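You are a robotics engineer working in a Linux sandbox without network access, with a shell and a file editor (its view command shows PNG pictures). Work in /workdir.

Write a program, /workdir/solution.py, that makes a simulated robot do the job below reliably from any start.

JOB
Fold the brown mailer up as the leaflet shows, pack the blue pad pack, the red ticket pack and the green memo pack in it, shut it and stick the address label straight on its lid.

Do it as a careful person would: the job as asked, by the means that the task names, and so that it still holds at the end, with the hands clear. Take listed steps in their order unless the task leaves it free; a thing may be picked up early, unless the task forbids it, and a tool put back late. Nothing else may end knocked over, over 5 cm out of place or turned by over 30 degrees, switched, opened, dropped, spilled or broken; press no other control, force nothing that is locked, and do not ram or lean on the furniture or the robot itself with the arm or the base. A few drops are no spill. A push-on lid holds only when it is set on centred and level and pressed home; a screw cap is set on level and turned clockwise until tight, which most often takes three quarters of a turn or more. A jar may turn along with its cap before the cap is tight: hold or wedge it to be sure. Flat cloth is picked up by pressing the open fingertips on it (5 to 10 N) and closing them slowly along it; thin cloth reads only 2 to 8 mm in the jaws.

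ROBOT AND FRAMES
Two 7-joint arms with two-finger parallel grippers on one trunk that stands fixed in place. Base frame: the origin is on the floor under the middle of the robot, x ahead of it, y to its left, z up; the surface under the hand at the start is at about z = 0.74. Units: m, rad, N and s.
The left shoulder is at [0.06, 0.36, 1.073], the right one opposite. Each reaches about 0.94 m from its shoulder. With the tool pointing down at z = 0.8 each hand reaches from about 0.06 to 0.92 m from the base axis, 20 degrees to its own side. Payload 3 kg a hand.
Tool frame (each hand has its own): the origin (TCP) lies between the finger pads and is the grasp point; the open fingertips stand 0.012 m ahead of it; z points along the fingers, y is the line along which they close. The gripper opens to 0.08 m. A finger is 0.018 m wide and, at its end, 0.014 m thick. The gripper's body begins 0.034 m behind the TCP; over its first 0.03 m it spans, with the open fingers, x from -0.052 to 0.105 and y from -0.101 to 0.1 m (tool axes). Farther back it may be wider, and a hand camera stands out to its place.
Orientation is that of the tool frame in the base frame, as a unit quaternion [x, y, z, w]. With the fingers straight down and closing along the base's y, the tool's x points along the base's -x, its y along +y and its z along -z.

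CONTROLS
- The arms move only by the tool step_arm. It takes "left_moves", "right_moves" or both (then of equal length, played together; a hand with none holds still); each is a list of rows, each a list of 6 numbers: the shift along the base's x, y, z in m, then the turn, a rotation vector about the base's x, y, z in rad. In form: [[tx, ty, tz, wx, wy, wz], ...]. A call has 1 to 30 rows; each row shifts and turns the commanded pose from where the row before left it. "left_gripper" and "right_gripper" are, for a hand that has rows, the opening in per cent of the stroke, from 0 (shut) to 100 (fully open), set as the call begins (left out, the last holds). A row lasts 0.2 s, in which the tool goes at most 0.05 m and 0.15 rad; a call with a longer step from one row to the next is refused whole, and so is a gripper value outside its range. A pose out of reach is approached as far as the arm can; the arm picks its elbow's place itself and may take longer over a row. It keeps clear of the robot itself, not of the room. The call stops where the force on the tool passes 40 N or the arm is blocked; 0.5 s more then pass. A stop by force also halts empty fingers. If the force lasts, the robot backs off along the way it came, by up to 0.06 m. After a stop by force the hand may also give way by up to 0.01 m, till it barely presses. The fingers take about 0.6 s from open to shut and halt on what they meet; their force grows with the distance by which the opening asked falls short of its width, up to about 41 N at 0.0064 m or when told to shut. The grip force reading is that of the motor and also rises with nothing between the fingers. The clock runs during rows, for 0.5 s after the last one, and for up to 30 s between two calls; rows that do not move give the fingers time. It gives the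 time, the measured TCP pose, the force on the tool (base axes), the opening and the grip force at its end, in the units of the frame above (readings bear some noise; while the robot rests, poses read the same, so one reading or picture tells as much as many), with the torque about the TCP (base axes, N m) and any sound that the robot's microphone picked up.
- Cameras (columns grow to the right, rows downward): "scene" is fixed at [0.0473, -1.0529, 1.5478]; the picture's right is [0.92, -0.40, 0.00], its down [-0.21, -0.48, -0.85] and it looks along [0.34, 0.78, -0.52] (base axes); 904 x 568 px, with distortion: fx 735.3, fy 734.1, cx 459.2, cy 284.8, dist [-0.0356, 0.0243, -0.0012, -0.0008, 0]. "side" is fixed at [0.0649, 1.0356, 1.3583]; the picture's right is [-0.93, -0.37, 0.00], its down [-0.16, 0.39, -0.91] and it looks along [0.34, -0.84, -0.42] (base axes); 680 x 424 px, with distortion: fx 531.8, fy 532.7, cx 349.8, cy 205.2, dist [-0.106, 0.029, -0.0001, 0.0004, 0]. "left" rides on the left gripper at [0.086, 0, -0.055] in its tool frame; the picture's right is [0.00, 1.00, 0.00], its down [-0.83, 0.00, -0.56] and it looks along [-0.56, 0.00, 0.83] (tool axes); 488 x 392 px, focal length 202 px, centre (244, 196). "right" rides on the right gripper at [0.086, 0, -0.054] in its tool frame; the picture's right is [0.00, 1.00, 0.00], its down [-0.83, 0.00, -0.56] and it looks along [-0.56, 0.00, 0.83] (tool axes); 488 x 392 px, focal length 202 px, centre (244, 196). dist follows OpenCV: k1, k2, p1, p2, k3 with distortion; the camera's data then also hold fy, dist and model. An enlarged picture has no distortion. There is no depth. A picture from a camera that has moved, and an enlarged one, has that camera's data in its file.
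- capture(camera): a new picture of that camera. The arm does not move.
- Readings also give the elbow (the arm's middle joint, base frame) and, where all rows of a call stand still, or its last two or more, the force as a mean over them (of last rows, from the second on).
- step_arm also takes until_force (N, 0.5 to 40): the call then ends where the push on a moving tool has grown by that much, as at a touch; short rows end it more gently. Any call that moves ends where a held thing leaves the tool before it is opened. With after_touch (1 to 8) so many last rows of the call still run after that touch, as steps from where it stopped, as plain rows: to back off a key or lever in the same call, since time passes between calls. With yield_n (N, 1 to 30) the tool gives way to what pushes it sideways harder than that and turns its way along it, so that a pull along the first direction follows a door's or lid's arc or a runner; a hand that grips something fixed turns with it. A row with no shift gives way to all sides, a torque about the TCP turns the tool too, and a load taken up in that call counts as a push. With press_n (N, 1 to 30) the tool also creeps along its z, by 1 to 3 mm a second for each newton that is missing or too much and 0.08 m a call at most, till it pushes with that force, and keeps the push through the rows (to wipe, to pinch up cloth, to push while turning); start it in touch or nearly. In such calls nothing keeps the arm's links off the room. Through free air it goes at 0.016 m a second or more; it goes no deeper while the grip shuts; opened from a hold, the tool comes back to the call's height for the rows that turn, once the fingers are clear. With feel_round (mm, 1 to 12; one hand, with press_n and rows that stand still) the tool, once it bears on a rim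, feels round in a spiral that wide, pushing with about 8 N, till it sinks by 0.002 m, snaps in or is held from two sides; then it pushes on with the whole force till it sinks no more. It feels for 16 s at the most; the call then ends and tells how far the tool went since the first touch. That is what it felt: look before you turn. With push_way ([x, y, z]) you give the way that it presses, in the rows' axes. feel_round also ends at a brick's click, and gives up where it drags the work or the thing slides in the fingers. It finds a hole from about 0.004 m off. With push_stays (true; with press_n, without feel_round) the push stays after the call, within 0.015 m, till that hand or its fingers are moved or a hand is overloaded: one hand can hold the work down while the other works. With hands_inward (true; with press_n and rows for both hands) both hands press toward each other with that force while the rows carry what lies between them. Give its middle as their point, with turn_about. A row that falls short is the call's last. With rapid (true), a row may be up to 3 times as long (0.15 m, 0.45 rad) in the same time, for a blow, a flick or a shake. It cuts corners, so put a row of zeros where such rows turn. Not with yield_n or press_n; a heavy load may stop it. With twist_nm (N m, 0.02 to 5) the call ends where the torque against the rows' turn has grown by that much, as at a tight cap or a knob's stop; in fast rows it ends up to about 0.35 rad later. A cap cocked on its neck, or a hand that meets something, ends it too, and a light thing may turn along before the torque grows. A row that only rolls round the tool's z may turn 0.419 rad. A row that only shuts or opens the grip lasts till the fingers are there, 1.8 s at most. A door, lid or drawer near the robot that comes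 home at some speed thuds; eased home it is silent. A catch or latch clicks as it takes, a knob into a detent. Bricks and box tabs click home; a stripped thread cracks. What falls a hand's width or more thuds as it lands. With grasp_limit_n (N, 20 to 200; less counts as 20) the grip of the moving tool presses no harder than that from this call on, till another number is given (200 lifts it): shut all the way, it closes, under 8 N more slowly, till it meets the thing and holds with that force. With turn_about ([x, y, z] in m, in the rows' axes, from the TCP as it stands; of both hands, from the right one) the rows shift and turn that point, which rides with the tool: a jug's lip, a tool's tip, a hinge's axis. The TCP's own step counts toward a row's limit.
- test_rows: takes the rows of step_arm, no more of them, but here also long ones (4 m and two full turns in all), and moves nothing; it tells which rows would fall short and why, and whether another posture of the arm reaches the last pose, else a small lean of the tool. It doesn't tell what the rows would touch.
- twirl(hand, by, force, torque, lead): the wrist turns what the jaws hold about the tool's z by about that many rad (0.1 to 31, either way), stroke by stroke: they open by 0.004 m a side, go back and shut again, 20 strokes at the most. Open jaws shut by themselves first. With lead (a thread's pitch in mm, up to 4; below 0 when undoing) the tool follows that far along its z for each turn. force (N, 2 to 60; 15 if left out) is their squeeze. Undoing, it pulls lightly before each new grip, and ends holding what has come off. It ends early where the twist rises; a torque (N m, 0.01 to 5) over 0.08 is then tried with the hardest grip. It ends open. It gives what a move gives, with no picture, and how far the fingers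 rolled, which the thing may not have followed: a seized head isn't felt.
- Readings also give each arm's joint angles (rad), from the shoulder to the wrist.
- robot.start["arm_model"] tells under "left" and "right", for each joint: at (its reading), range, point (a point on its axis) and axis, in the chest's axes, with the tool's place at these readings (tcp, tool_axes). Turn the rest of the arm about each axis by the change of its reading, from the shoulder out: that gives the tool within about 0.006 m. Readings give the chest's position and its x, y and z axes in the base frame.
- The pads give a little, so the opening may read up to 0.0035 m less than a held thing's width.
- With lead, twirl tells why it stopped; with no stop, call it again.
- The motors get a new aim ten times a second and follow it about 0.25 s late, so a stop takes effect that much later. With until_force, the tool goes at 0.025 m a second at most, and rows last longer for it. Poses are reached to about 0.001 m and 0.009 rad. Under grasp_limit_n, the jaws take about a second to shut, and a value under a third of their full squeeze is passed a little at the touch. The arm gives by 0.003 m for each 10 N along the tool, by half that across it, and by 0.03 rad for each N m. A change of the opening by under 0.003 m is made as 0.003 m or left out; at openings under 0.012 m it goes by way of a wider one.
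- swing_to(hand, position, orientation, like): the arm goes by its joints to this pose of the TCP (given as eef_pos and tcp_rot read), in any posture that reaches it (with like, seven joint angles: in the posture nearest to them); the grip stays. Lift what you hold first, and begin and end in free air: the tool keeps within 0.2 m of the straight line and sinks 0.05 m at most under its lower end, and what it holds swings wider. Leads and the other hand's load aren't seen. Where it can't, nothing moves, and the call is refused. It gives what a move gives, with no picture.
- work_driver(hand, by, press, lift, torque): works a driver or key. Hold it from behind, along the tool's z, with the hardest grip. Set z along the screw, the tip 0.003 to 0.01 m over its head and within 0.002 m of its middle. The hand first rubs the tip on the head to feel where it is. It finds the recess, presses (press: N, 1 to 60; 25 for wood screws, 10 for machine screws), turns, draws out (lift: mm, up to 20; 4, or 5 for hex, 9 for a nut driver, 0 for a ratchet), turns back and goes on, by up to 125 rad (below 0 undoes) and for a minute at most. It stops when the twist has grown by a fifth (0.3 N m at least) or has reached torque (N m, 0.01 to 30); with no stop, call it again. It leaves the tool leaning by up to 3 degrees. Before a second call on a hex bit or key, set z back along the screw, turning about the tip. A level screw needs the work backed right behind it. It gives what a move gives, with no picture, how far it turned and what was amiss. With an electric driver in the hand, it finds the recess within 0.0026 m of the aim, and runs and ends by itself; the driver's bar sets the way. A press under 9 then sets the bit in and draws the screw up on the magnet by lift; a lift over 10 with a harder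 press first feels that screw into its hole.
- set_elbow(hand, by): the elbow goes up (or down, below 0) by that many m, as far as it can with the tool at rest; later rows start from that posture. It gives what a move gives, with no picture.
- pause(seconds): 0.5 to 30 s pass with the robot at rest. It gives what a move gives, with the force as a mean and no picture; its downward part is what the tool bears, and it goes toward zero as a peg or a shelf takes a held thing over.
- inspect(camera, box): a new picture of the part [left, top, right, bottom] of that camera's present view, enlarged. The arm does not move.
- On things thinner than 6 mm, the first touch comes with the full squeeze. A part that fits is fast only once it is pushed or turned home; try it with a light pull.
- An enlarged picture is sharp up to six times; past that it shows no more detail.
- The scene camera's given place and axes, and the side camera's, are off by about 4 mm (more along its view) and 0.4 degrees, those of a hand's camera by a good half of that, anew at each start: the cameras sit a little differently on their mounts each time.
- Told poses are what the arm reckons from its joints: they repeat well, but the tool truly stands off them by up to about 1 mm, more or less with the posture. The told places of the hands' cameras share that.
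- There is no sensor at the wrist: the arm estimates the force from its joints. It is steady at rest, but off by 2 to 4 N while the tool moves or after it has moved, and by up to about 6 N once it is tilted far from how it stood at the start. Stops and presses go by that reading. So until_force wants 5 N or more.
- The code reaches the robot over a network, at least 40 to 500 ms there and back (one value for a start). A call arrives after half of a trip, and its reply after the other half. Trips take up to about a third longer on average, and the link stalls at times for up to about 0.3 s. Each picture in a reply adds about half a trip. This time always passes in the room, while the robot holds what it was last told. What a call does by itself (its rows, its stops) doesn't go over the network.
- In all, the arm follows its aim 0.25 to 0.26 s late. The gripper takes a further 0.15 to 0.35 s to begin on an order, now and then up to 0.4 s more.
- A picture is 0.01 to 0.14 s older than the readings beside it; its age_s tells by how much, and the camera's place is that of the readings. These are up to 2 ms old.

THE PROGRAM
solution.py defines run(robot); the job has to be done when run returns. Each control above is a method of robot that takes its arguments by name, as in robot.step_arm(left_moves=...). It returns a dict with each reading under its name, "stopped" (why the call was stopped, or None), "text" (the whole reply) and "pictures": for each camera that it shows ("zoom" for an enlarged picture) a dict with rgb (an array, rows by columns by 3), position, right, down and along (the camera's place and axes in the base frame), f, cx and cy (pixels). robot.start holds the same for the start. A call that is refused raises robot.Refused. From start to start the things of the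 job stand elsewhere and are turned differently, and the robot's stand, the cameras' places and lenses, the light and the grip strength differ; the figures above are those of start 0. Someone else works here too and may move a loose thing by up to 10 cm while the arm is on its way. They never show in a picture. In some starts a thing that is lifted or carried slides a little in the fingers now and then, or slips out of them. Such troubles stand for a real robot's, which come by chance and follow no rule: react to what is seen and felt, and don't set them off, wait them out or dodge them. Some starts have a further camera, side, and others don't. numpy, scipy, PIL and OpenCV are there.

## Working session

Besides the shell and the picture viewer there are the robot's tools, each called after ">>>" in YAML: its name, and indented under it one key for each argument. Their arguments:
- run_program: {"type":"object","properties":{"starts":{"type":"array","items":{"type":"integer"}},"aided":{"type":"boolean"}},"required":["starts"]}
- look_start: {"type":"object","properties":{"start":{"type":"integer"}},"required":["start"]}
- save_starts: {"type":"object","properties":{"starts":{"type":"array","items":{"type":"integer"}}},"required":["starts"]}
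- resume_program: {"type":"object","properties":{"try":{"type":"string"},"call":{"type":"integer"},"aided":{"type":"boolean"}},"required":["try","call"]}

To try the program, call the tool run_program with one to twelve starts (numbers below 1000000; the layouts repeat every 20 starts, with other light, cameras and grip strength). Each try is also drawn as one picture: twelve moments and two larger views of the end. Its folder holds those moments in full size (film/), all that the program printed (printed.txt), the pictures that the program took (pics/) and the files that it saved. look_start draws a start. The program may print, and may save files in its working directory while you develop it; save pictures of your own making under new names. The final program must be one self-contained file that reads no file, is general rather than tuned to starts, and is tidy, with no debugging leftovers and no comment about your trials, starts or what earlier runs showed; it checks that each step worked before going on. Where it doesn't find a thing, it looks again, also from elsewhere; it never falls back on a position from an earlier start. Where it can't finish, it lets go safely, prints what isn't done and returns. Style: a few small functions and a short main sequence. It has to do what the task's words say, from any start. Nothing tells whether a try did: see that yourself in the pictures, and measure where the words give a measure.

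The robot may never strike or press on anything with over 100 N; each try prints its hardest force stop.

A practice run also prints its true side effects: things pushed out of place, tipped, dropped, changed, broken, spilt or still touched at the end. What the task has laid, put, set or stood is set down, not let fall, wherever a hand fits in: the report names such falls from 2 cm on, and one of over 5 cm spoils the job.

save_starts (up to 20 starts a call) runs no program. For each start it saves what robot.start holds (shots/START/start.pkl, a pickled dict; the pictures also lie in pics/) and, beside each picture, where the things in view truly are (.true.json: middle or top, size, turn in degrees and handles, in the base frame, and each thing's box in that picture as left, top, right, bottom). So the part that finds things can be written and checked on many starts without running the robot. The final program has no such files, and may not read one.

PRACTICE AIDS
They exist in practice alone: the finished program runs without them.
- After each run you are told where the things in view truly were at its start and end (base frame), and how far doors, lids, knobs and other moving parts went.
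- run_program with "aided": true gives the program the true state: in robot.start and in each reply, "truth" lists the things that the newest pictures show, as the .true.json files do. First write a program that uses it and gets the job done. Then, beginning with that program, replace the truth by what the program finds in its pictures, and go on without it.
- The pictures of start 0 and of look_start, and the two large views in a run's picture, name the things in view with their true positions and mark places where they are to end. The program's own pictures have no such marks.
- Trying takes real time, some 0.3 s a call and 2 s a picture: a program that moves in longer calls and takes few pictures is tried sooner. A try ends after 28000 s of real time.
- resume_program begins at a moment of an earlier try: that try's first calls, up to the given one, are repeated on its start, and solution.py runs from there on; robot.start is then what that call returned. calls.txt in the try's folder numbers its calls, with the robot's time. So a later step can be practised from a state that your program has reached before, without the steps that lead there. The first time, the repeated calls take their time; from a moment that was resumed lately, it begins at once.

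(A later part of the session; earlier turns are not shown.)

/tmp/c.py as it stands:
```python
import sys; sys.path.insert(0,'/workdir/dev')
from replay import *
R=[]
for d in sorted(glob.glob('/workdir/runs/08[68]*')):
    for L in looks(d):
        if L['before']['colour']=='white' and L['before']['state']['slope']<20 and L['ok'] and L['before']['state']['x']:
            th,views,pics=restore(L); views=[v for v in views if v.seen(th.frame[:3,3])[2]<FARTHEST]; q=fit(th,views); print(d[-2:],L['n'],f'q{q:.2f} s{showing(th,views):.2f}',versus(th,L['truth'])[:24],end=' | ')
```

```bash
cd /workdir; ls runs | tail -15; grep -n "" runs/102_start127/log.txt | sed -n 1,10p; grep -n "^L \|stage\|lock" runs/102_start127/log.txt | head -80
```

```text
099_start115
100_start115
101_start115
102_start120
102_start121
102_start122
102_start123
102_start124
102_start125
102_start126
102_start127
102_start128
102_start129
102_start130
102_start135
1:== 0 find the things #0 0s cpu 0
2: #12 20s survey blue [748.6 135.3  47.8] q0.88 s0.67
3: #12 20s survey red [391.3 155.4 -82.7] q0.91 s0.75
4: #12 20s survey green [539.4 173.5   7.3] q0.91 s0.83
5: #12 20s survey white [ 588.5 -321.8  -10.9] q0.95 s1.00 slope0 pitch0 z76
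6:== 1 make room #12 20s cpu 13
7: #14 20s make_room blue [748.8 135.3  47.8] q0.97 s0.67
8: #14 20s make_room red [391.8 155.3 -82.8] q1.00 s0.75
9: #14 20s make_room green [539.4 173.8   7.4] q1.00 s0.83
10: #18 42s fetch blue [751.2 135.5  47.9] q0.98 s0.75
79:   #268 lock_side stopped in row 2 (left hand): the force on the tool passed its limit at 64 N (the readings []
85:   #273 lock_side stopped in row 3 (left hand): the force on the tool passed its limit at 85 N (the readings []
91:   #278 lock_side stopped in row 3 (left hand): the force on the tool passed its limit at 85 N (the readings []
97:   #283 lock_side stopped in row 2 (left hand): the force on the tool passed its limit at 71 N (the readings []
102:close the left side: the left side wall did not lock
113:   #319 lock_side stopped in row 3 (left hand): the force on the tool passed its limit at 61 N (the readings []
119:   #324 lock_side stopped in row 3 (left hand): the force on the tool passed its limit at 77 N (the readings []
125:   #329 lock_side stopped in row 3 (left hand): the force on the tool passed its limit at 76 N (the readings []
131:   #334 lock_side stopped in row 3 (left hand): the force on the tool passed its limit at 76 N (the readings []
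137:   #339 lock_side stopped in row 3 (left hand): the force on the tool passed its limit at 105 N (the reading []
142:close the left side: the left side wall did not lock
158:   #381 lock_side stopped in row 2 (left hand): the force on the tool passed its limit at 62 N (the readings []
164:   #386 lock_side stopped in row 3 (left hand): the force on the tool passed its limit at 79 N (the readings []
170:   #391 lock_side stopped in row 3 (left hand): the force on the tool passed its limit at 99 N (the readings []
180:close the left side: the left side wall did not lock
196:   #437 lock_side stopped in row 3 (left hand): the force on the tool passed its limit at 73 N (the readings []
202:   #442 lock_side stopped in row 3 (left hand): the force on the tool passed its limit at 86 N (the readings []
208:   #447 lock_side stopped in row 3 (left hand): the force on the tool passed its limit at 85 N (the readings []
214:   #452 lock_side stopped in row 2 (left hand): the force on the tool passed its limit at 82 N (the readings []
219:close the left side: the left side wall did not lock
235:   #493 lock_side stopped in row 2 (left hand): the force on the tool passed its limit at 62 N (the readings []
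241:   #498 lock_side stopped in row 2 (left hand): the force on the tool passed its limit at 72 N (the readings []
247:   #503 lock_side stopped in row 3 (left hand): the force on the tool passed its limit at 60 N (the readings []
253:   #508 lock_side stopped in row 3 (left hand): the force on the tool passed its limit at 82 N (the readings []
258:close the left side: the left side wall did not lock
```

```bash
cd /workdir; cat src/c.py
```

```text
class Bench:
    """The robot, the table and what is known of the things on it."""

    def __init__(self, robot):
        self.robot, self.readings, self.clicks, self.script = robot, robot.start, 0, None
        self.hands = self.right, self.left = Hand(self, 'right', -1), Hand(self, 'left', 1)
        self.mailer = Thing('brown mailer', 'brown', mailer_panels())
        self.mailer.state['x'], self.mailer.slack['pitch'] = 450, 0.5
        self.packs = [Pack('blue pad pack', 'blue', 120, 52), Pack('red ticket pack', 'red', 100, 50),
                      Pack('green memo pack', 'green', 85, 55)]
        self.label = Thing('address label', 'white', LABEL_PANELS)
        self.label.state['z'] = LABEL_HEIGHT
        self.views = self.table = self.clutter = self.claimed = None
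        self.last_moved = self.right

    @property
    def rehearsing(self):
        return self.script is not None

    @property
    def loose_packs(self):
        return [pack for pack in self.packs if not pack.state['z']]

    def call(self, control, **arguments):
        try:
            self.readings = getattr(self.robot, control)(**arguments)
        except self.robot.Refused as refusal:
            raise Trouble(f'{control} refused: {refusal}')
        self.clicks += 'click' in self.readings['text']
        return self.readings

    def check(self, condition, complaint):
        if not (condition or self.rehearsing):
            raise Trouble(complaint)

    def rehearse(self, action):
        """The action's script: (hand, pose, whether the hand may take a new posture there), step by step."""
        actors = [*self.hands, self.mailer, self.label, *self.packs]
        saved = [{key: copy(value) if isinstance(value, dict) else value for key, value in vars(actor).items()}
                 for actor in actors]
        outer, self.script = self.script, []
        action()
        script, self.script = self.script, outer
        for actor, attributes in zip(actors, saved):
            vars(actor).update(attributes)
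        return script

    def recognise(self, thing, views):
        """Fit the thing where it is expected, else wherever on the table it shows."""
        expected = dict(thing.state)
        for anywhere in (False, True):
            if anywhere:
                search(thing, views, GRID[::2, ::2][self.table[::2, ::2]])
            near = [view for view in views if view.seen(thing.frame[:3, 3])[2] < FARTHEST]
            if near and fit(thing, near) > 0.55 and showing(thing, near) > 0.22:
                thing.fresh = []
                return True
            thing.state.update(expected)
        return False

    def look(self, *things):
        """Look at the things from where the hands are; returns those that are not seen."""
        if self.rehearsing:
            return []
        self.views = [hand.view() for hand in self.hands]
        return [thing for thing in things if not self.recognise(thing, self.views)]

    def locate(self, *things, others=()):
        """Find the things, from more places if need be; the others are only noted where they show."""
        missing = [thing for thing in self.look(*things, *others) if thing in things]
        for hand in self.hands[::-1]:
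            for stand in (lambda: hand.look_at(missing[0]), hand.look_down):
                if missing and hand.parked:
                    stand()
                    self.views.append(hand.view())
                    hand.park()
                    missing = [thing for thing in missing if not self.recognise(thing, self.views)]
        if missing:
            raise Trouble(f'cannot find the {missing[0].name}')

    def locate_all(self):
        """Find the mailer and the loose packs; one that shows between its walls has got in already."""
        self.locate(self.mailer, others=self.loose_packs)
        for pack in self.loose_packs:
            if (np.abs(placed(np.linalg.inv(self.mailer.frame), pack.frame[:3, 3])[:2]) < (BASE_U, BASE_V)).all():
                pack.state['z'] = CARD

    def survey(self):
        """Find the table and the things, and learn from the flat blank how the cameras sit."""
        views = []
        for hand in self.hands:
            hand.mount[:] = 0
            hand.look_down()
            views.append(hand.view())
        self.table = footprint([GRID[bare_table(views)]])
        search(self.mailer, views, GRID[::2, ::2][self.table[::2, ::2]])
        self.check(fit(self.mailer, views) > 0.3, f'cannot find the {self.mailer.name}')
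        close_ups = []
        for hand in self.hands:
            hand.travel(self.mailer.tool(160 * hand.out + 50 * H, -H, hand.out), grip=80)
            close_ups.append(hand.view())
            hand.park()
            views.append(hand.view())
        agreement = fit(self.mailer, views + close_ups, [hand.mount for hand in self.hands])
        self.check(agreement > 0.7, f'cannot find the {self.mailer.name}')
        bare = bare_table(views)
        self.table = footprint([GRID[bare]])
        for thing in (*self.packs, self.label):
            if not self.recognise(thing, views):
                self.locate(thing)
        known = footprint([solid for thing in (self.mailer, *self.packs) for solid in thing.solids(thing.frame)])
        known = grown(known, 7) | grown(footprint([placed(self.label.frame, FEEDER)]), 15)
        self.clutter = grown(shrunk(shrunk(self.table, 5) & ~bare & ~known, 5), 5)

    def under_packs(self, but=None):
        return footprint([pack.solids(pack.frame)[0] for pack in self.loose_packs if pack is not but])

    def best_place(self, action, liked, places, pack_room=0, keep_off=()):
        """The one of the places (x, y, yaw) for the mailer, near the liked one, with room for the action.

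        In a rehearsal, packs can still be set aside; the room that is needed is then noted in `claimed`.
        """
        box, script = self.mailer, self.rehearse(action)
        own = filled(box.solids(np.eye(4)))
        cost, hands = (((places - liked) / (50, 70, 15)) ** 2).sum(1), []
        for hand in {hand for hand, _, _ in script}:
            poses = np.linalg.inv(box.frame) @ [pose for mover, pose, _ in script if mover is hand]
            hands += [np.c_[placed(pose, HAND_BALLS[:, :3]), HAND_BALLS[:, 3]] for pose in poses]
            cost += 0.02 * hand.arm.stretch(poses, places) ** 2
        hands = np.concatenate(hands)

        def crowding(mask, top):
            on_the_way = [lack(mask, own, top, box.place + share * (places - box.place), 0) for share in (0.3, 0.6)]
            return (np.array([lack(mask, np.r_[own, hands], top, places, 15), *on_the_way]) ** 2).sum(0)

        cost += np.minimum(0.05 * crowding(self.under_packs(), PACK_HEIGHT + 5), 3 if self.rehearsing else np.inf)
        cost += 0.1 * crowding(footprint([placed(self.label.frame, FEEDER)]), LABEL_HEIGHT + 12)
        cost += 0.05 * crowding(self.clutter, TALL)
        cost += lack(self.table, hands, -3, places, 8) ** 2
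        if box.state['front'] > 45:
            cost += lack(~self.table, own[np.abs(own[:, 1]) < 200], CARD, places, 12) ** 2
        if pack_room:
            cost += 0.02 * lack(self.under_packs(), own, np.inf, places, pack_room) ** 2
        if len(keep_off):
            cost += 0.05 * lack(footprint(keep_off), own, np.inf, places, 0) ** 2
        best = places[cost.argmin()]
        if self.rehearsing:
            way = box.place + np.linspace(0, 1, 8)[:, None] * (best - box.place)
            self.claimed |= covered(own, PACK_HEIGHT + 5, way) | covered(hands, PACK_HEIGHT + 5, best[None])
        return dict(zip(('x', 'y', 'yaw'), best))

    def spare_place(self, pack):
        """A place for the pack outside the claimed room, where it is easy to pick up again."""
        places = np.mgrid[280:740:10, 100:520:10, -90:90:22.5].reshape(3, -1).T
        own = filled(pack.solids(np.eye(4)))
        cost = (((places - pack.place) / (120, 120, 120)) ** 2).sum(1)
        cost += 0.01 * self.left.arm.stretch(tool(60 * H, -H, U)[None], places, least=320) ** 2
        others, mailer = self.under_packs(but=pack), footprint(self.mailer.solids(self.mailer.frame))
        for mask, wanted, weight in ((self.claimed, 28, 0.05), (self.clutter, 90, 0.05), (others, 35, 0.05),
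                                     (others, 24, 5), (mailer, 12, 5), (~self.table, 20, 0.05), (~self.table, 10, 50)):
            cost += weight * lack(mask, own, np.inf, places, wanted) ** 2
        return dict(zip(('x', 'y', 'yaw'), places[cost.argmin()]))

    def let_go(self):
        """Open the hands and take them clear, the working one first; one that is hemmed in tries again.

        A hand that carries the label keeps it, since it can't be put down anywhere else.
        """
        for attempt, hand in enumerate(2 * [self.last_moved, self.last_moved.other]):
            try:
                if not (hand.parked or hand.has_label):
                    if attempt > 1:
                        self.call('set_elbow', hand=hand.name, by=0.1)
                    hand.aim = hand.measured()
                    hand.grip(max(40, 1000 * hand.reading('gripper_width')))
                    hand.rise(60)
                    hand.park()
            except Trouble as trouble:
                print(trouble)
        self.mailer.state['pitch'] = 0.0


def perform(hand, *ways):
    """Act in the easiest of the ways, after the parked hand has taken the best posture for it."""
    if hand.bench.rehearsing:
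        hand.bench.script.append((hand, hand.aim, True))
        ways[0]()
    else:
        ways[hand.take_posture([hand.bench.rehearse(way) for way in ways])]()


def approach(hand, thing, pose, grip, height=200, play=4):
    """Go to `pose()` beside a loose thing, and follow it if it has moved by more than `play` meanwhile."""
    for _ in range(4):
        before = thing.place
        hand.travel(pose(), grip, height)
        if hand.bench.look(thing):
            hand.park()
            hand.bench.locate(thing)
        elif np.abs(thing.place - before).max() < play:
            return
    raise Trouble(f'the {thing.name} does not stay in place')


# ------------------------------------------------ holding and moving the mailer

def pin(hand, box, point, toward, tilt, x, force=28, grip=72):
    """Press the fingertips on a flat panel, with the hand leaning out of the way."""
    def pose():
        return box.tool(point + CARD * H, lean(toward, tilt), x, (9 * np.sign(toward @ x), 0, 12))

    approach(hand, box, lambda: rigid(30 * H) @ pose(), grip, play=14)
    hand.touch(pose())
    hand.press(force)


def unpin(hand):
    hand.rise(40)
    hand.park()


def drag(hand, box, place, top):
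    """Shift the mailer under pressing fingertips; it lags behind them by about a fifth."""
    approach(hand, box, lambda: box.tool((10, 0, top + 25), -H, -U), 72)
    hand.touch(box.tool((10, 0, top), -H, -U))
    shift = np.array([place['x'] - box.state['x'], place['y'] - box.state['y'], 0])
    hand.go(wait=4, press_n=12, push_way=[0, 0, -1])
    hand.go(rigid(1.2 * shift) @ hand.aim, step=4, press_n=12, push_way=[0, 0, -1])
    box.state.update(place)
    unpin(hand)
    hand.bench.locate(box)


def front_grip(hand, box, fold, back=0):
    grip = tool(FRONT_CREASE + 58 * hand.out + (52 + back) * H, lean(hand.out, 20), hand.out)
    return box.frame @ about(FRONT_CREASE, (fold - 90) * V) @ grip


def hold_front(hand, box):
    """Pinch the front wall and stand it upright."""
    approach(hand, box, lambda: front_grip(hand, box, box.state['front'], 50), 44)
    hand.go(front_grip(hand, box, box.state['front']), step=15)
    hand.grip(0)
    hand.bench.check(hand.holds(0.5, 6), 'missed the front wall')
    hand.go(*[front_grip(hand, box, fold) for fold in np.linspace(box.state['front'], 90, 4)], step=8)
    box.state['front'] = 90


def release_front(hand, box):
    hand.grip(50)
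    hand.go(front_grip(hand, box, 85, 60), step=20)


def side_grip(hand, box, back=0):
    fingers = lean(-U, 25)
    return box.tool(-29.5 * U + 80 * hand.out + 62 * H - back * fingers, fingers, -U)


def hold_side(hand, box):
    approach(hand, box, lambda: side_grip(hand, box, 60), 40, height=270)
    hand.go(side_grip(hand, box), step=15)
    hand.grip(0)
    hand.bench.check(hand.holds(4, 14), 'missed the side wall')


def release_side(hand, box):
    hand.grip(40)
    hand.go(side_grip(hand, box, 70), step=20)


def pin_rim(hand, box):
    """Press on the outer edge of a side wall, which leaves the inside and the lid's way free."""
    def pose():
        return box.tool(-8 * U + 80 * hand.out + 77.7 * H, lean(hand.out, 38), hand.out, (-9, 0, 12))

    approach(hand, box, lambda: moved(pose(), box.frame[:3, :3] @ (30 * hand.out + 12 * H)), 0)
    hand.touch(pose())
    hand.press(22)


def carry(hand, box, step=12, **goal):
    """Bring the held mailer to a new place, pitch or fold of its front wall."""
    def front_wall():
        return box.frame @ about(FRONT_CREASE, box.state['front'] * V)

    grip, start, poses = np.linalg.inv(front_wall()) @ hand.aim, dict(box.state), []
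    for share in np.linspace(0, 1, 9)[1:]:
        box.state.update({key: start[key] + share * (end - start[key]) for key, end in goal.items()})
        poses.append(front_wall() @ grip)
    hand.go(*poses, step=step)
    hand.bench.check(hand.holds(0.5, 14), f'the {box.name} slipped out of the fingers')


# -------------------------------------------------------------------- folding

def on_panel(crease, flat, fold, reach, off=MID):
    """A point `reach` along a panel that is folded up from `flat`, and `off` behind its middle."""
    return crease + reach * arc(flat, H, fold) + off * arc(flat, H, fold - 90)


def resting(point, normal, z, x, y=0, half=13.5):
    """The tool pose whose fingertip, centred on the tool's `y`, rests on a plane through the point."""
    axes = tool(point, z, x)[:3, :3]
    return tool(point + normal * (np.abs(normal @ axes) @ (9, half, 0)), z, x, (0, y, 12))


def under_front(hand, box, fold, reach, tilt, depth=2):
    point = on_panel(FRONT_CREASE + 35 * hand.out, -U, fold, reach)
    return box.tool(point, lean(-U, tilt), -U, (-9, 0, depth))


def lift_front_wall(hand, box):
    """Feel for the edge of the overhanging wall and lift it far enough to break its crease."""
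    def at(fold, reach):
        return under_front(hand, box, fold, reach, min(14 + fold / 4, 24))

    hand.travel(at(20, 90), 0)
    hand.go(at(0, 84), at(0, 76), step=10)
    hand.go(at(0, 66), step=1, wait=0, until_force=6)
    hand.other.press(12)
    if not hand.bench.rehearsing:
        felt = twist(at(0, 70), hand.aim)[0] * (1, 1, 0)
        box.put(rigid(np.clip(felt, -4, 4)) @ box.frame)
    hand.go(*[at(fold, 69) for fold in range(4, 40, 5)], step=4, wait=0)
    hand.go(*[at(fold, 68) for fold in (45, 52, 60)], step=8)
    hand.go(at(45, 70), at(30, 72), at(30, 90), step=15)


def fold_front_wall(hand, box):
    """Get under the lifted wall and bend it well past upright."""
< truncated lines 333-401 >
...-15), 72)
    hand.go(*map(at, (*range(0, 136, 15), 145, 152)), step=8, wait=25)
    hand.go(*map(at, (130, 110, 90, 70)), at(70, 100), step=20)


def fold_back_ear(hand, box):
    """Hook the ear from behind with one finger, the hand leaning clear of the standing lid."""
    def at(fold, tilt, height=42, du=0, dv=0):
        behind = arc(U, hand.out, fold)
        thick = 9 / np.cos(np.radians(tilt)) + max(0, 60 - height) * np.tan(np.radians(tilt)) * (fold < 90)
        point = (BASE_U + du) * U + (EAR_V + dv) * hand.out + height * H + 38 * arc(hand.out, -U, fold)
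        point += behind * (MID + np.abs(behind) @ (thick, 6.75, 0))
        x = arc(-U, -H, tilt)
        fingers = turned(lean(-U, tilt), x * hand.sign * 18 * np.clip(1.5 - fold / 60, 0.3, 1))
        return box.tool(point, fingers, x, (0, -42.75 * hand.sign, 12))

    hand.travel(at(0, 40, 70, -25, 20), 72)
    hand.go(at(0, 40, 49, -10, 20), at(0, 40, 49, 20, 20), at(0, 40, 49, 20), step=10)
    hand.go(at(0, 40, 48), at(15, 40, 47), at(30, 38, 45), at(45, 36, 44), at(60, 33), at(75, 28),
            at(90, 25, 40, 2), at(105, 25, 38, 4), at(120, 25, 38, 7), at(135, 28, 38, 10),
            at(145, 30, 38, 13), at(153, 30, 38, 16), step=8, wait=25)
    hand.go(*[at(fold, 25, 40, 5) for fold in (130, 110, 90, 75)], at(75, 20, 100, -20), step=20)


def on_side(hand, outer, top, inner, reach):
    """A point on the outside of the inner wall, for these three folds of the side."""
    crease = (BASE_V * hand.out + MID * H + WALL * arc(hand.out, H, outer)
              + WALL_TOP * arc(hand.out, H, outer + top))
    return on_panel(crease, hand.out, outer + top + inner, reach)


def raise_side(hand, box):
    """The holder tips the mailer to let a finger under the side, which then stands it up and bends it in."""
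    holder, out = hand.other, hand.out

    def under(point, tilt, depth):
        return box.tool(point + 25 * U, lean(out, tilt), out, (-9, 0, depth))

    def against(folds, reach, tilt, yaw=90, u=0, opened=False):
        fingers = lean(out, tilt)
        x = turned(arc(out, -H, tilt), -hand.sign * yaw * fingers)
        finger = (-38.75 * hand.sign, 6.75) if opened else ()
        return box.frame @ resting(on_side(hand, *folds, reach) + u * U, arc(out, H, sum(folds) - 90),
                                   fingers, x, *finger)

    level, far = holder.aim, BASE_V if box.state[f'{holder.name} top'] > 45 else 230
    tip = about(-far * out, hand.sign * np.degrees(28 / (230 + far)) * U)
    hand.travel(under(on_side(hand, 0, 0, 0, 90) + 28 * H, 20, -6), 0)
    holder.go(box.frame @ tip @ np.linalg.inv(box.frame) @ level, step=6, wait=2)
    hand.go(under(on_side(hand, 0, 0, 0, 68) + 28 * H, 20, -6), under(on_side(hand, 7, 7, 6, 67), 24, -6), step=6)
    holder.go(level, step=4)
    hand.go(*[under(on_side(hand, outer, 7, 6, 67), 30, -6) for outer in range(12, 37, 6)],
            *[under(on_side(hand, outer, 7, 6, 67), 19 + 0.3 * outer, 0) for outer in range(42, 61, 6)], step=10)
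    hand.go(against((70, 7, 6), 54, 28, 0, 20),
            *[against((76, 7, 6), 52, 25, yaw) for yaw in (20, 40, 60, 75, 90)], step=10)
    hand.go(against((76, 7, 6), 52, 25, opened=True), wait=0)
    hand.grip(64)
    hand.go(*[against((outer, top, 9), 50, 25, opened=True)
              for outer, top in ((84, 8), (90, 12), (90, 30), (90, 45), (90, 58))],
            *[against((90, top, 10), 46, 20, u=7, opened=True) for top in (70, 82, 92)], step=8)


def astride(hand, box, tilt, opening, height, depth=12, off=0):
    """One finger on each side of the side wall, the outer one `off` from it."""
    point = 7 * U + (85 + off) * hand.out + height * H
    return box.tool(point, lean(hand.out, tilt), -U, (0, hand.sign * opening / 2, depth))


def catch_side(hand, box):
    """Push a side wall that has sprung back upright again."""
    hand.travel(astride(hand, box, 35, 64, 70, off=58), 64)
    hand.go(astride(hand, box, 35, 64, 46, off=48), astride(hand, box, 35, 64, 52), step=6)


def squeeze_side(hand, box):
    """Bend the inner wall down between the closing fingers."""
    for top, inner, tilt in ((105, 12, 12), (108, 25, 5), (108, 38, -3)):
        point = on_side(hand, 90, top, inner, 40)
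        opening = (85 - point @ hand.out) / np.cos(np.radians(tilt))
        hand.go(box.tool(point + 7 * U, lean(hand.out, tilt), -U, (0, -hand.sign * opening / 2, 12)), step=6)
        hand.grip(opening)
    hand.go(astride(hand, box, -13, 34, 50, -6), step=6)
    for opening, grip in ((28, 28), (22, 22), (19, 0)):
        hand.go(astride(hand, box, -13, opening, 50, -6), grip=grip, step=2, wait=3)


def lock_side(hand, box):
    """Press the inner wall's tab home with the palm, until it clicks.

    Shut fingers steer the tab over the slot while the palm is off, but only loose ones let it sink in.
    """
    clicks = hand.bench.clicks
    for force in (22, 26, 28, 30, 30):
        hand.go(astride(hand, box, 0, 10, 30.5), step=6, wait=2)
        hand.grip(0, grasp_limit_n=20)
        hand.go(wait=8, press_n=force)
        hand.go(grip=13, wait=12, press_n=force)
        hand.reckon()
        if hand.bench.rehearsing or hand.bench.clicks > clicks:
            for fold in SIDE_FOLDS:
                box.fix(f'{hand.name} {fold}', 90)
            break
        hand.rise(12, step=4)
    hand.go(astride(hand, box, 0, 10, 42), grip=40, step=6, wait=3)
    hand.go(box.tool(80 * hand.out + 130 * H, -H, -U))


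def on_lid(back, reach, off=0):
    """A point `reach` up the lid, which leans back by `back`, and `off` its middle toward the inside."""
    return 52.6 * U + 72.4 * H + reach * arc(H, U, back) + off * arc(-U, H, back)


def on_tuck(back, tuck_back, reach, off=0):
    return on_lid(back, LID) + reach * arc(H, U, tuck_back) + off * arc(-U, H, tuck_back)


def fold_wing(hand, box):
    """Sweep the wing in with one finger; the lid gives way backward as it goes."""
    def at(fold, back, side_tilt=0, tilt=-10, height=52, reach=48):
        behind = arc(U, hand.out, fold)
        point = on_lid(back, height) + WING_V * hand.out
        across = reach * arc(hand.out, -U, fold) + behind * (MID + np.abs(behind) @ (9, 6.75, 0))
        x = arc(-U, H, tilt)
        fingers = turned(lean(U, tilt), x * hand.sign * side_tilt)
        return box.tool(point + turned(across, back * V), fingers, x, (0, -42.75 * hand.sign, 12))

    hand.travel(at(-12, 12, 25, 18, 45, 100), 72, height=270)
    hand.go(at(-20, 15, 25, 18, 40, 52), step=15)
    hand.go(at(0, 0, 25, 16, 40), at(10, -5, 25, 14, 40), at(22, -5, 25, 12, 40), at(35, -3, 25, 8, 40),
            at(50, 0, 25, 0, 42), at(65, 3, 25, -6, 44), at(80, 6, 25, -10, 46), at(95, 9, 22, -10, 48),
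            at(110, 12, 12, -10, 50), at(125, 16, 4), at(137, 20), at(145.5, 24), step=8, wait=8)
    hand.go(at(135, 16), at(120, 10, 6, -8), at(100, 8, 15, -5), at(75, 8, 25, 0), at(70, 8, 25, 0, 52, 100), step=20)


def open_lid(hand, box):
    """Take the tuck and lay the lid back, clear of the packs' way; the upright tuck is folded by that."""
    def at(back, tuck_back, reach=46):
        return box.tool(on_tuck(back, tuck_back, reach) + 25 * hand.out, lean(U, tuck_back), hand.out)

    start = 90 - box.state['back'] - box.state['lid']
    hand.travel(at(start, start - box.state['tuck'], 80), 60, height=270)
    hand.go(at(start, start - box.state['tuck']), step=15)
    hand.grip(0)
    hand.bench.check(hand.holds(0.5, 6), 'missed the tuck')
    hand.go(*[at(back, -back / 10) for back in (*range(10, 91, 10), 97, 104)], step=12, wait=4)
    hand.go(*[at(back, 2 - back / 10) for back in (95, 85, 75, 65)], step=15)
    hand.grip(60)
    hand.go(at(65, -4, 110), step=20)


def nudge_wing(hand, box):
    """Tip the wing of the open lid inward, in case it has been brushed outward, where it would catch on the rim."""
    def at(v):
        return box.tool(on_lid(90 - box.state['back'] - box.state['lid'], 45, 45) + v * hand.out, -H, -U)

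    hand.travel(at(112), 0, height=230)
    hand.go(at(62), at(85), step=6)
    hand.go(at(112))


def lower_lid(hand, box):
    """Push the lid forward from behind, so that the wings go in."""
    def at(back, reach=84):
        point = on_lid(back, reach, -MID) + 35 * hand.out
        return box.tool(point, lean(U, np.clip(back / 3, 0, 16)), -U, (9, 0, 12))

    hand.travel(box.tool(182 * U + 35 * hand.out + 100 * H, -H, -U), 0, height=230)
    hand.go(*map(at, range(80, -77, -12)), step=15, wait=3)
    hand.go(*map(at, (-60, -45, -30, -15)), at(-10, 125), step=15)


def tuck_in(hand, box):
    """With one finger on the lid and one on the tuck, steer the tuck behind the front wall and shut the lid."""
    def at(point, tilt, y=-29):
        return box.tool(point + 15 * hand.out, lean(-U, tilt), hand.out, (0, hand.sign * y, 12))

    def bent(lid, tuck, tilt):
        return at(on_tuck(-lid, -lid - tuck, 43, -MID), tilt)

    hand.travel(bent(10, 50, 0), 58, height=240)
    hand.go(bent(24, 58, 0), bent(34, 62, 4), bent(40, 68, 8), bent(43, 80, 14), bent(45, 92, 18),
            bent(47, 104, 18), bent(50, 115, 18), bent(55, 116, 18), bent(60, 115, 18), step=8)
    hand.go(at(-42 * U + 80 * H, 12), at(-47 * U + 80 * H, 6), at(-54 * U + 79 * H, 0), step=4, turn=3)
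    hand.go(at(4 * U + 79 * H, 0, 40), grip=80, step=6, wait=3)
    hand.go(at(4 * U + 72 * H, 0, 40), step=2, wait=4)
    hand.rise(40)


# ------------------------------------------------------------- packs and label

def pack_grip(frame, pack, up, along, tilt):
    """Fingers across the pack toward its end `along`, with the hand leaning that way by `tilt`."""
    return frame @ tool(pack.off_middle * along + (PACK_GRIP + up) * H, lean(along, tilt), along)


def is_held(hand, pack):
    return hand.holds(pack.width - 6, pack.width + 3)


def check_held(hand, pack):
    hand.bench.check(is_held(hand, pack), f'the {pack.name} is not in the fingers')


def fetch(hand, pack, along, tilt):
    def at(up):
        return pack_grip(pack.frame, pack, up, along, tilt)

    approach(hand, pack, lambda: at(37), pack.width + 14, height=230)
    hand.go(at(0), step=8)
    hand.go(grip=0, wait=7, grasp_limit_n=20)
    hand.go(at(30), step=10)
    check_held(hand, pack)


def set_down(hand, pack, along, tilt, place):
    pack.state.update(place)
    hand.travel(pack_grip(pack.frame, pack, 30, along, tilt), height=0)
    check_held(hand, pack)
    hand.go(pack_grip(pack.frame, pack, 1, along, tilt), step=5, until_force=12)
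    hand.grip(pack.width + 14)
    hand.rise(50)


def stow(hand, box, pack, floor, tilt):
    """Lower the held pack to `floor`; where the fingers don't fit so far down, slant it to let its far end rest."""
    rise = (LOWEST_TIP - PACK_GRIP - floor) / (pack.length / 2 + pack.off_middle)
    slant = about(-pack.length / 2 * hand.out, np.clip(np.degrees(np.arcsin(rise)), 0, tilt + 16) * hand.sign * U)

    def at(height, aside=3.5):
        return pack_grip(box.frame @ rigid(aside * hand.out + height * H) @ slant, pack, 0, hand.out, tilt)

    hand.travel(at(30, 215), height=0)
    hand.go(at(90 + floor / 1.5, 175), at(90 + floor / 1.5), step=20)
    check_held(hand, pack)
    hand.go(at(floor + 1), step=5, until_force=18)
    hand.bench.check(hand.aim[2, 3] < at(floor + 25)[2, 3], f'the {pack.name} does not go in')
    pack.put(box.frame @ rigid(floor * H, 90 * H))
    hand.grip(pack.width + 8)
    hand.go(at(110), step=12)


def corner_grip(frame, shift, pitch=28, roll=0):
    """The label's front right corner between the fingers, which come from the right."""
    fingers = turned(lean(-V, 90 - pitch), roll * V)
    return frame @ tool(LABEL_CORNER + shift - 9 * fingers, fingers, turned(-U, roll * V))


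def peel(hand, label):
    """Peel the label from a corner; pulled by its middle it would lift the feeder."""
    approach(hand, label, lambda: corner_grip(label.frame, (-12, -32, 12)), 26, height=170)
    hand.go(corner_grip(label.frame, (0, -26, 0)), corner_grip(label.frame, (0, 0, -6)), step=6, wait=2)
    hand.go(grip=0, wait=7, grasp_limit_n=200)
    way = (((0, 0, -1), 8), ((0, 1, 4), 16), ((1, 3, 10), 22), ((3, 6, 18), 25), ((5, 11, 30), 25),
           ((8, 17, 45), 25), ((10, 22, 85), 25))
    hand.go(*[corner_grip(label.frame, shift, roll=roll) for shift, roll in way], step=3, turn=4.5)
    hand.go(corner_grip(label.frame, (0, 22, 110)), step=15)
    hand.reckon()


def label_spot(box):
    return box.frame @ rigid(RIM * H - 20 * V)


def hanging_label(viewer, label, expected):
    """The frame of the label in the other hand, judged by its free half."""
    hanging = Thing(label.name, label.colour, label.panels)
    hanging.put(expected)
    hanging.state['slope'] = LABEL_SAG
    hanging.slack.update(z=1, slope=2)
    held_half = placed(expected @ about(LABEL_CORNER, -LABEL_SAG * U), prism(oblong(-70, 70, -110, -8), 0, 1))
    for _ in range(3):
        if viewer.bench.recognise(hanging, [viewer.view([held_half])]):
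            return rigid((*hanging.place[:2], expected[2, 3]), hanging.state['yaw'] * H)
        viewer.rise(20)
    raise Trouble('the label is not in the fingers')


def straighten_label(hand, label, box):
    """See how the label hangs over the lid and turn it straight; returns the frame for the grip.

    This has to come before the label touches the lid, where it begins to stick.
    """
    frame = label_spot(box)
    wanted = frame @ rigid(HOVER, -LAYING_TURN * H)
    hand.other.travel(frame @ tool(85 * V + 115 * H, -H, V), 80)
    for _ in range(0 if hand.bench.rehearsing else 4):
        found = hanging_label(hand.other, label, wanted)
        shift, turn = twist(found, wanted)
        if np.linalg.norm(shift) < 3 and abs(turn[2]) < 0.8:
            break
        frame = wanted @ np.linalg.inv(found) @ frame
        hand.go(corner_grip(frame, HOVER), step=5)
    return frame


def lay_label(hand, frame):
    """Lower the held label until its free end lies on the lid."""
    hand.go(corner_grip(frame, (0, 6.7, 34)), corner_grip(frame, (0, 6.7, 26)), corner_grip(frame, (0, 2, 10)),
            corner_grip(frame, (0, 0.5, 4), 45), step=2, turn=4.5, wait=2)


def tack_label(hand, spot):
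    """Dab the label's free part down and keep a finger on it."""
    def at(u, v, up=0):
        return spot @ tool((u, v, up), lean(hand.out, 30), hand.out, (9, 0, 12))

    hand.travel(at(16, 50, 36), 0, height=170)
    for u, v in ((16, 34), (-16, 34)):
        hand.touch(at(u, v), force=7)
        hand.rise(10)
    hand.touch(at(0, 26), force=7)
    hand.press(10)


def leave_label(hand, frame):
    hand.grip(8)
    hand.go(*[corner_grip(frame, (0, v, up), 45) for v, up in ((-5, 10), (-14, 19), (-35, 42))], step=3)
    hand.go(corner_grip(frame, (0, -120, 130), 45))


def smooth_label(hand, spot):
    hand.travel(spot @ tool(45 * H, -H, -U))
    for opening in (50, 19, 0):
        hand.grip(opening)
        for u in (20, 0, -20):
            hand.touch(spot @ tool(u * U, -H, -U), above=10, force=7)
            hand.rise(14)
```

```bash
cd /workdir; sed -n 60,145p runs/102_start127/log.txt | cut -c1-220; cat dev/tail.py
```

```text
 #206 456s locate_all brown [442.4 -10.9  15.3] q0.93 s0.93 
 #206 456s locate_all blue [716.6 221.8 -44.9] q0.90 s0.75
 #206 456s locate_all red [449.7 265.9   1.8] q0.83 s0.50
 #206 456s locate_all green [586.5 249.8 -89.8] q0.93 s0.71
  place [498. -80.   0.]
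 #210 467s hold_front brown [443.3 -11.6  15.5] q0.89 s0.91 
 #217 477s action brown [498.3 -79.    0.4] q0.86 s0.80 
 #228 509s crease brown [498.1 -79.2   0.3] q0.99 s0.75 back=70 lbe=90
 #235 532s crease brown [497.9 -79.6   0.2] q0.98 s0.79 lfe=90
   #257 squeeze_side stopped in row 5 (left hand): the held thing left the tool; the commanded pose is now the  []
   #259 squeeze_side  ['heard: click']
    #260 L -- z30.7 w9.4 F-1
    #261 L -- z30.7 w9.4 F-1
    #262 L P22 z29.0 w9.5 F22
    #263 L P22 z27.8 w13.4 F21
    #264 L -- z29.2 w13.6 F0
    #265 L -- z30.2 w13.6 F-1
    #266 L -- z30.2 w9.5 F1
    #267 L P26 z29.5 w9.5 F25
   #268 lock_side stopped in row 2 (left hand): the force on the tool passed its limit at 64 N (the readings []
    #268 L P26 z27.7 w13.4 F4
    #269 L -- z39.8 w13.4 F1
    #270 L -- z30.9 w13.4 F2
    #271 L -- z30.6 w9.5 F4
    #272 L P28 z30.5 w9.5 F28
   #273 lock_side stopped in row 3 (left hand): the force on the tool passed its limit at 85 N (the readings []
    #273 L P28 z27.8 w13.4 F3
    #274 L -- z40.0 w13.4 F2
    #275 L -- z30.0 w13.6 F3
    #276 L -- z30.2 w9.5 F2
    #277 L P30 z29.8 w9.5 F30
   #278 lock_side stopped in row 3 (left hand): the force on the tool passed its limit at 85 N (the readings []
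    #278 L P30 z27.8 w13.4 F4
    #279 L -- z39.6 w13.4 F2
    #280 L -- z30.6 w13.4 F2
    #281 L -- z30.6 w9.5 F2
    #282 L P30 z30.0 w9.5 F28
   #283 lock_side stopped in row 2 (left hand): the force on the tool passed its limit at 71 N (the readings []
    #283 L P30 z27.7 w13.4 F2
    #284 L -- z39.6 w13.4 F0
    #285 L -- z41.6 w39.5 F1
    #286 L -- z129.6 w39.5 F-0
close the left side: the left side wall did not lock
 #292 655s locate_all brown [500.6 -80.5  -0.3] q0.68 s0.55 louter=94 ltop=44 linner=55
 #292 655s locate_all blue [716.3 221.3 -45. ] q0.80 s0.75
 #292 655s locate_all red [449.8 261.8   1.2] q1.00 s0.75
 #292 655s locate_all green [584.7 249.4 -88.8] q0.94 s0.75
  place [522.  -20.   -7.5]
 #295 660s hold_front brown [500.6 -81.3   0. ] q0.66 s0.55 
 #302 670s action brown [521.6 -18.9  -7.2] q0.93 s0.75 
    #316 L -- z30.2 w9.5 F1
    #317 L -- z30.2 w9.5 F1
    #318 L P22 z29.3 w9.5 F21
   #319 lock_side stopped in row 3 (left hand): the force on the tool passed its limit at 61 N (the readings []
    #319 L P22 z27.7 w19.7 F2
    #320 L -- z39.5 w19.7 F2
    #321 L -- z30.4 w19.7 F4
    #322 L -- z30.9 w9.5 F2
    #323 L P26 z29.9 w9.5 F26
   #324 lock_side stopped in row 3 (left hand): the force on the tool passed its limit at 77 N (the readings []
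    #324 L P26 z27.8 w13.4 F2
    #325 L -- z39.4 w13.4 F1
    #326 L -- z30.6 w13.4 F4
    #327 L -- z30.4 w9.5 F3
    #328 L P28 z30.0 w9.5 F27
   #329 lock_side stopped in row 3 (left hand): the force on the tool passed its limit at 76 N (the readings []
    #329 L P28 z27.8 w13.4 F5
    #330 L -- z39.8 w13.4 F1
    #331 L -- z30.0 w13.4 F2
    #332 L -- z29.9 w9.5 F2
    #333 L P30 z29.2 w9.5 F30
   #334 lock_side stopped in row 3 (left hand): the force on the tool passed its limit at 76 N (the readings []
    #334 L P30 z27.6 w13.4 F4
    #335 L -- z39.3 w13.4 F2
    #336 L -- z30.5 w13.4 F1
    #337 L -- z30.4 w9.5 F1
    #338 L P30 z29.5 w9.5 F29
   #339 lock_side stopped in row 3 (left hand): the force on the tool passed its limit at 105 N (the reading []
    #339 L P30 z27.8 w13.4 F3
    #340 L -- z39.0 w13.4 F-1
    #341 L -- z41.9 w40.6 F-0
    #342 L -- z130.2 w40.6 F2
close the left side: the left side wall did not lock
 #348 754s locate_all brown [525.2 -19.8  -7.7] q0.94 s0.93 louter=91 ltop=54 linner=55
 #348 754s locate_all blue [716.8 221.8 -44.8] q0.94 s0.75
 #348 754s locate_all red [450.2 265.1   1.6] q1.00 s0.83


# ---------------------------------------------------------------- dev hooks
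import base64, pickle, sys, time, traceback
np.set_printoptions(precision=1, suppress=True, linewidth=200)
import builtins
LOG = open('log.txt', 'w')
def log(*a):
    builtins.print(*a, file=LOG, flush=True)
    if VERBOSE: builtins.print(*a)
def print(*a):
    builtins.print(*a, file=LOG, flush=True); builtins.print(' '.join(map(str, a))[:170])
SHORT = lambda n: (n.replace('brown mailer ', '').replace('lid wing', 'wing').replace('wall top', 'top').replace(' wall', '').replace(' flap', ''))
TINY = lambda n: n.replace('left ', 'l').replace('right ', 'r').replace('front ear', 'fe').replace('back ear', 'be')
class Spy:
    def __init__(s, robot):
        s.r, s.start, s.Refused, s.n, s.truth, s.t, s.looks = robot, dict(robot.start), robot.Refused, BASE_CALL, {}, 0, []
        s.note(s.start)
    def note(s, r):
        for t in r.get('truth') or []: s.truth[t['name']] = dict(t, when=s.n)
        s.t = r.get('time_s', s.t)
    def __getattr__(s, name):
        def f(**k):
            s.n += 1
            try: r = getattr(s.r, name)(**k)
            except s.Refused: s.n -= 1; raise
            s.note(r)
            odd = [l for l in r['text'].split('\n') if any(w in l for w in ('heard', 'out of reach', 'fell short', 'meet'))]
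            if (r.get('stopped') and 'as much as was asked' not in r['stopped']) or odd:
                (log if 'click' in str(odd) or where() == 'squeeze_side' else print)(f'   #{s.n} {where()}', (r.get('stopped') or '')[:90], [l[:110] for l in odd])
            elif r.get('stopped'): log(f'   #{s.n} {where()} touch', [round(float(np.linalg.norm(r[h + '_force']))) for h in ('left', 'right')], r['stopped'][:100] if s.n < 60 else '')
            if name == 'step_arm' and where() == 'lock_side':
                h = 'left' if 'left_moves' in k else 'right'
                log(f"    #{s.n} L {'P%d' % k['press_n'] if 'press_n' in k else '--'} z{1000 * r[h + '_eef_pos'][2] - 752:.1f} w{1000 * r[h + '_gripper_width']:.1f} F{r[h + '_force'][2]:.0f}")
            elif name == 'step_arm' and 'press_n' not in k:
                for h in ('left', 'right'):
                    if h + '_moves' in k and np.linalg.norm(r[h + '_force']) > 15: log(f'   #{s.n} {where()} {h} F', np.array(r[h + '_force']))
            return r
        return f
def where():
    f = sys._getframe(2)
    while f.f_code.co_name in ('go', 'play', 'travel', 'call', 'touch', 'rise', 'approach', 'grip', 'press', 'take_posture', 'view', '<listcomp>', '<lambda>', 'locate', 'look', 'recognise', 'spy_recognise', 'perform'): f = f.f_back
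    return f.f_code.co_name
_recognise, _fit, _view, _best = Bench.recognise, fit, Hand.view, Bench.best_place
def spy_view(hand, *a):
    v = _view(hand, *a); v.call, v.hand, v.width = hand.bench.robot.n, hand.name, 1000 * hand.reading('gripper_width'); return v
def spy_fit(thing, views, *a):
    thing.q = _fit(thing, views, *a); return thing.q
def versus(spy, thing):
    T = {n: t for n, t in spy.truth.items() if t['when'] >= spy.n - 3}; o = ''
    t = T.get(thing.name)
    if t:
        e = thing.place - [1000 * t['centre'][0], 1000 * t['centre'][1], t['yaw'] + 90 * (thing.colour in ('brown', 'white'))]
        e[2] = (e[2] + 90) % 180 - 90; o = f' err{e}' + (f" tilt{t['tilt']}" if t['tilt'] > 1 else '')
    if thing.colour == 'brown':
        now = {SHORT(n): t['now'] for n, t in T.items() if 'now' in t}
        o += ' ' + ' '.join(f'{TINY(k)}={thing.state[k]:.0f}' + (f'/{now[k]:.0f}' if k in now else '') for k in thing.panels
                            if k in thing.fresh0 or abs(now.get(k, thing.state[k]) - thing.state[k]) > 4)
    if thing.colour == 'white': o += f" slope{thing.state['slope']:.0f} pitch{thing.state['pitch']:.0f} z{thing.state['z']:.0f}"
    return o
def spy_recognise(bench, thing, views):
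    thing.q = 0
    before = copy(thing); before.state, before.slack = dict(thing.state), dict(thing.slack); thing.fresh0 = list(thing.fresh)
    ok = _recognise(bench, thing, views); spy = bench.robot; shown = showing(thing, views)
    spy.looks.append(dict(n=spy.n, before=vars(before), after=dict(thing.state), ok=ok, views=[(v.call, v.hand) for v in views], widths=[v.width for v in views],
                          truth={n: t for n, t in spy.truth.items() if t['when'] >= spy.n - 3},
                          cams={h.name: (h.mount.copy(), h.table_colour) for h in bench.hands}))
    text = versus(spy, thing)
    if True:
        (log if ok or where() in ('locate_all', 'put_in') else print)(f' #{spy.n} {spy.t:.0f}s {where()} {thing.colour}{"" if ok else " NOT FOUND"} {thing.place} q{thing.q:.2f} s{shown:.2f}{text}')
    return ok
def spy_best(bench, *a, **k):
    place = _best(bench, *a, **k)
    if not bench.rehearsing: log('  place', place if not isinstance(place, dict) else np.array(list(place.values())))
    return place
Bench.recognise, fit, Hand.view, Bench.best_place = spy_recognise, spy_fit, spy_view, spy_best
def snapshot(bench):
    return dict(n=bench.robot.n, start={k: bench.robot.start[k] for k in ('arm_model', 'chest position')},
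                things=[vars(t) for t in (bench.mailer, bench.label, *bench.packs)],
                hands=[{k: v for k, v in vars(h).items() if k not in ('bench', 'arm', 'go')} for h in bench.hands],
                maps={k: np.packbits(getattr(bench, k)) for k in ('table', 'clutter') if getattr(bench, k) is not None})
def run(robot):
    spy = Spy(robot); state = pickle.loads(base64.b64decode(STATE)) if STATE else None
    if state: spy.start.update(state['start'])
    bench = Bench(spy)
    if state:
        for t, d in zip((bench.mailer, bench.label, *bench.packs), state['things']): t.state.update(d['state']); t.slack, t.fresh = d['slack'], d['fresh']
        for h, d in zip(bench.hands, state['hands']): vars(h).update(d); h.reckon()
        for k, m in state['maps'].items(): setattr(bench, k, np.unpackbits(m)[:GRID[..., 0].size].reshape(GRID.shape[:2]) > 0)
    t0 = time.process_time()
    try:
        SETUP(bench); i = FIRST - 1
        for i, (name, stage) in list(enumerate(STAGES))[FIRST:LAST]:
            pickle.dump(snapshot(bench), open(f'state{i}.pkl', 'wb'))
            log(f'== {i} {name} #{spy.n} {spy.t:.0f}s cpu {time.process_time() - t0:.0f}')
            if not succeeds(bench, name, stage): print('NOT DONE'); break
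        else: pickle.dump(snapshot(bench), open(f'state{i + 1}.pkl', 'wb')); print(f'END #{spy.n} {spy.t:.0f}s cpu {time.process_time() - t0:.0f}')
    except Exception: traceback.print_exc(file=sys.stdout)
    pickle.dump(spy.looks, open('looks.pkl', 'wb'))
def SETUP(bench): pass
def probe(bench, hand, tag='', keys=('outer', 'top', 'inner'), camera='scene'):
    spy = bench.robot; F, w, clicks = hand.reading('force'), 1000 * hand.reading('gripper_width'), bench.clicks
    g = hand.reading('grasp_force'); spy.capture(camera=camera); T = spy.truth
    now = {SHORT(n): t['now'] for n, t in T.items() if 'now' in t and t['when'] == spy.n}; m = T['brown mailer']
    e = np.linalg.inv(bench.mailer.frame) @ [1000 * m['centre'][0], 1000 * m['centre'][1], 1000 * m['centre'][2] - 740, 1]
    R = bench.mailer.frame[:3, :3]
    if keys[0] == 'outer':
        a = np.radians(np.cumsum([now.get(f'{hand.name} {k}', np.nan) for k in keys[:3]])); tab = 83.2 + 1.5j + np.exp(1j * a) @ [71, 6.7, 72]
        p = (np.linalg.inv(bench.mailer.frame) @ hand.measured() @ [0, 0, 12, 1]); tag += f' tab{tab.real:.1f},{tab.imag:.1f} tip{p[1] * hand.sign:.1f},{p[2]:.1f} '
    print(f'#{spy.n} {tag}', *[f"{now.get(k if k in now else f'{hand.name} {k}', np.nan):.0f}" for k in keys], f"b{now.get('back', np.nan):.0f} f{now.get('front', np.nan):.0f} t{m['tilt']}",
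          np.rint(e[:3]).astype(int), f'w{w:.1f} g{g:.0f}', np.rint(F @ R).astype(int), 'CLICK' * (clicks > getattr(bench, 'clicks0', 0))); bench.clicks0 = clicks
def probing(bench, hand, **k):
    go = hand.go
    def probed(*a, **o):
        r = go(*a, **o)
        if not bench.rehearsing: probe(bench, hand, str(sys._getframe(1).f_lineno), **k)
        return r
    hand.go = probed
```

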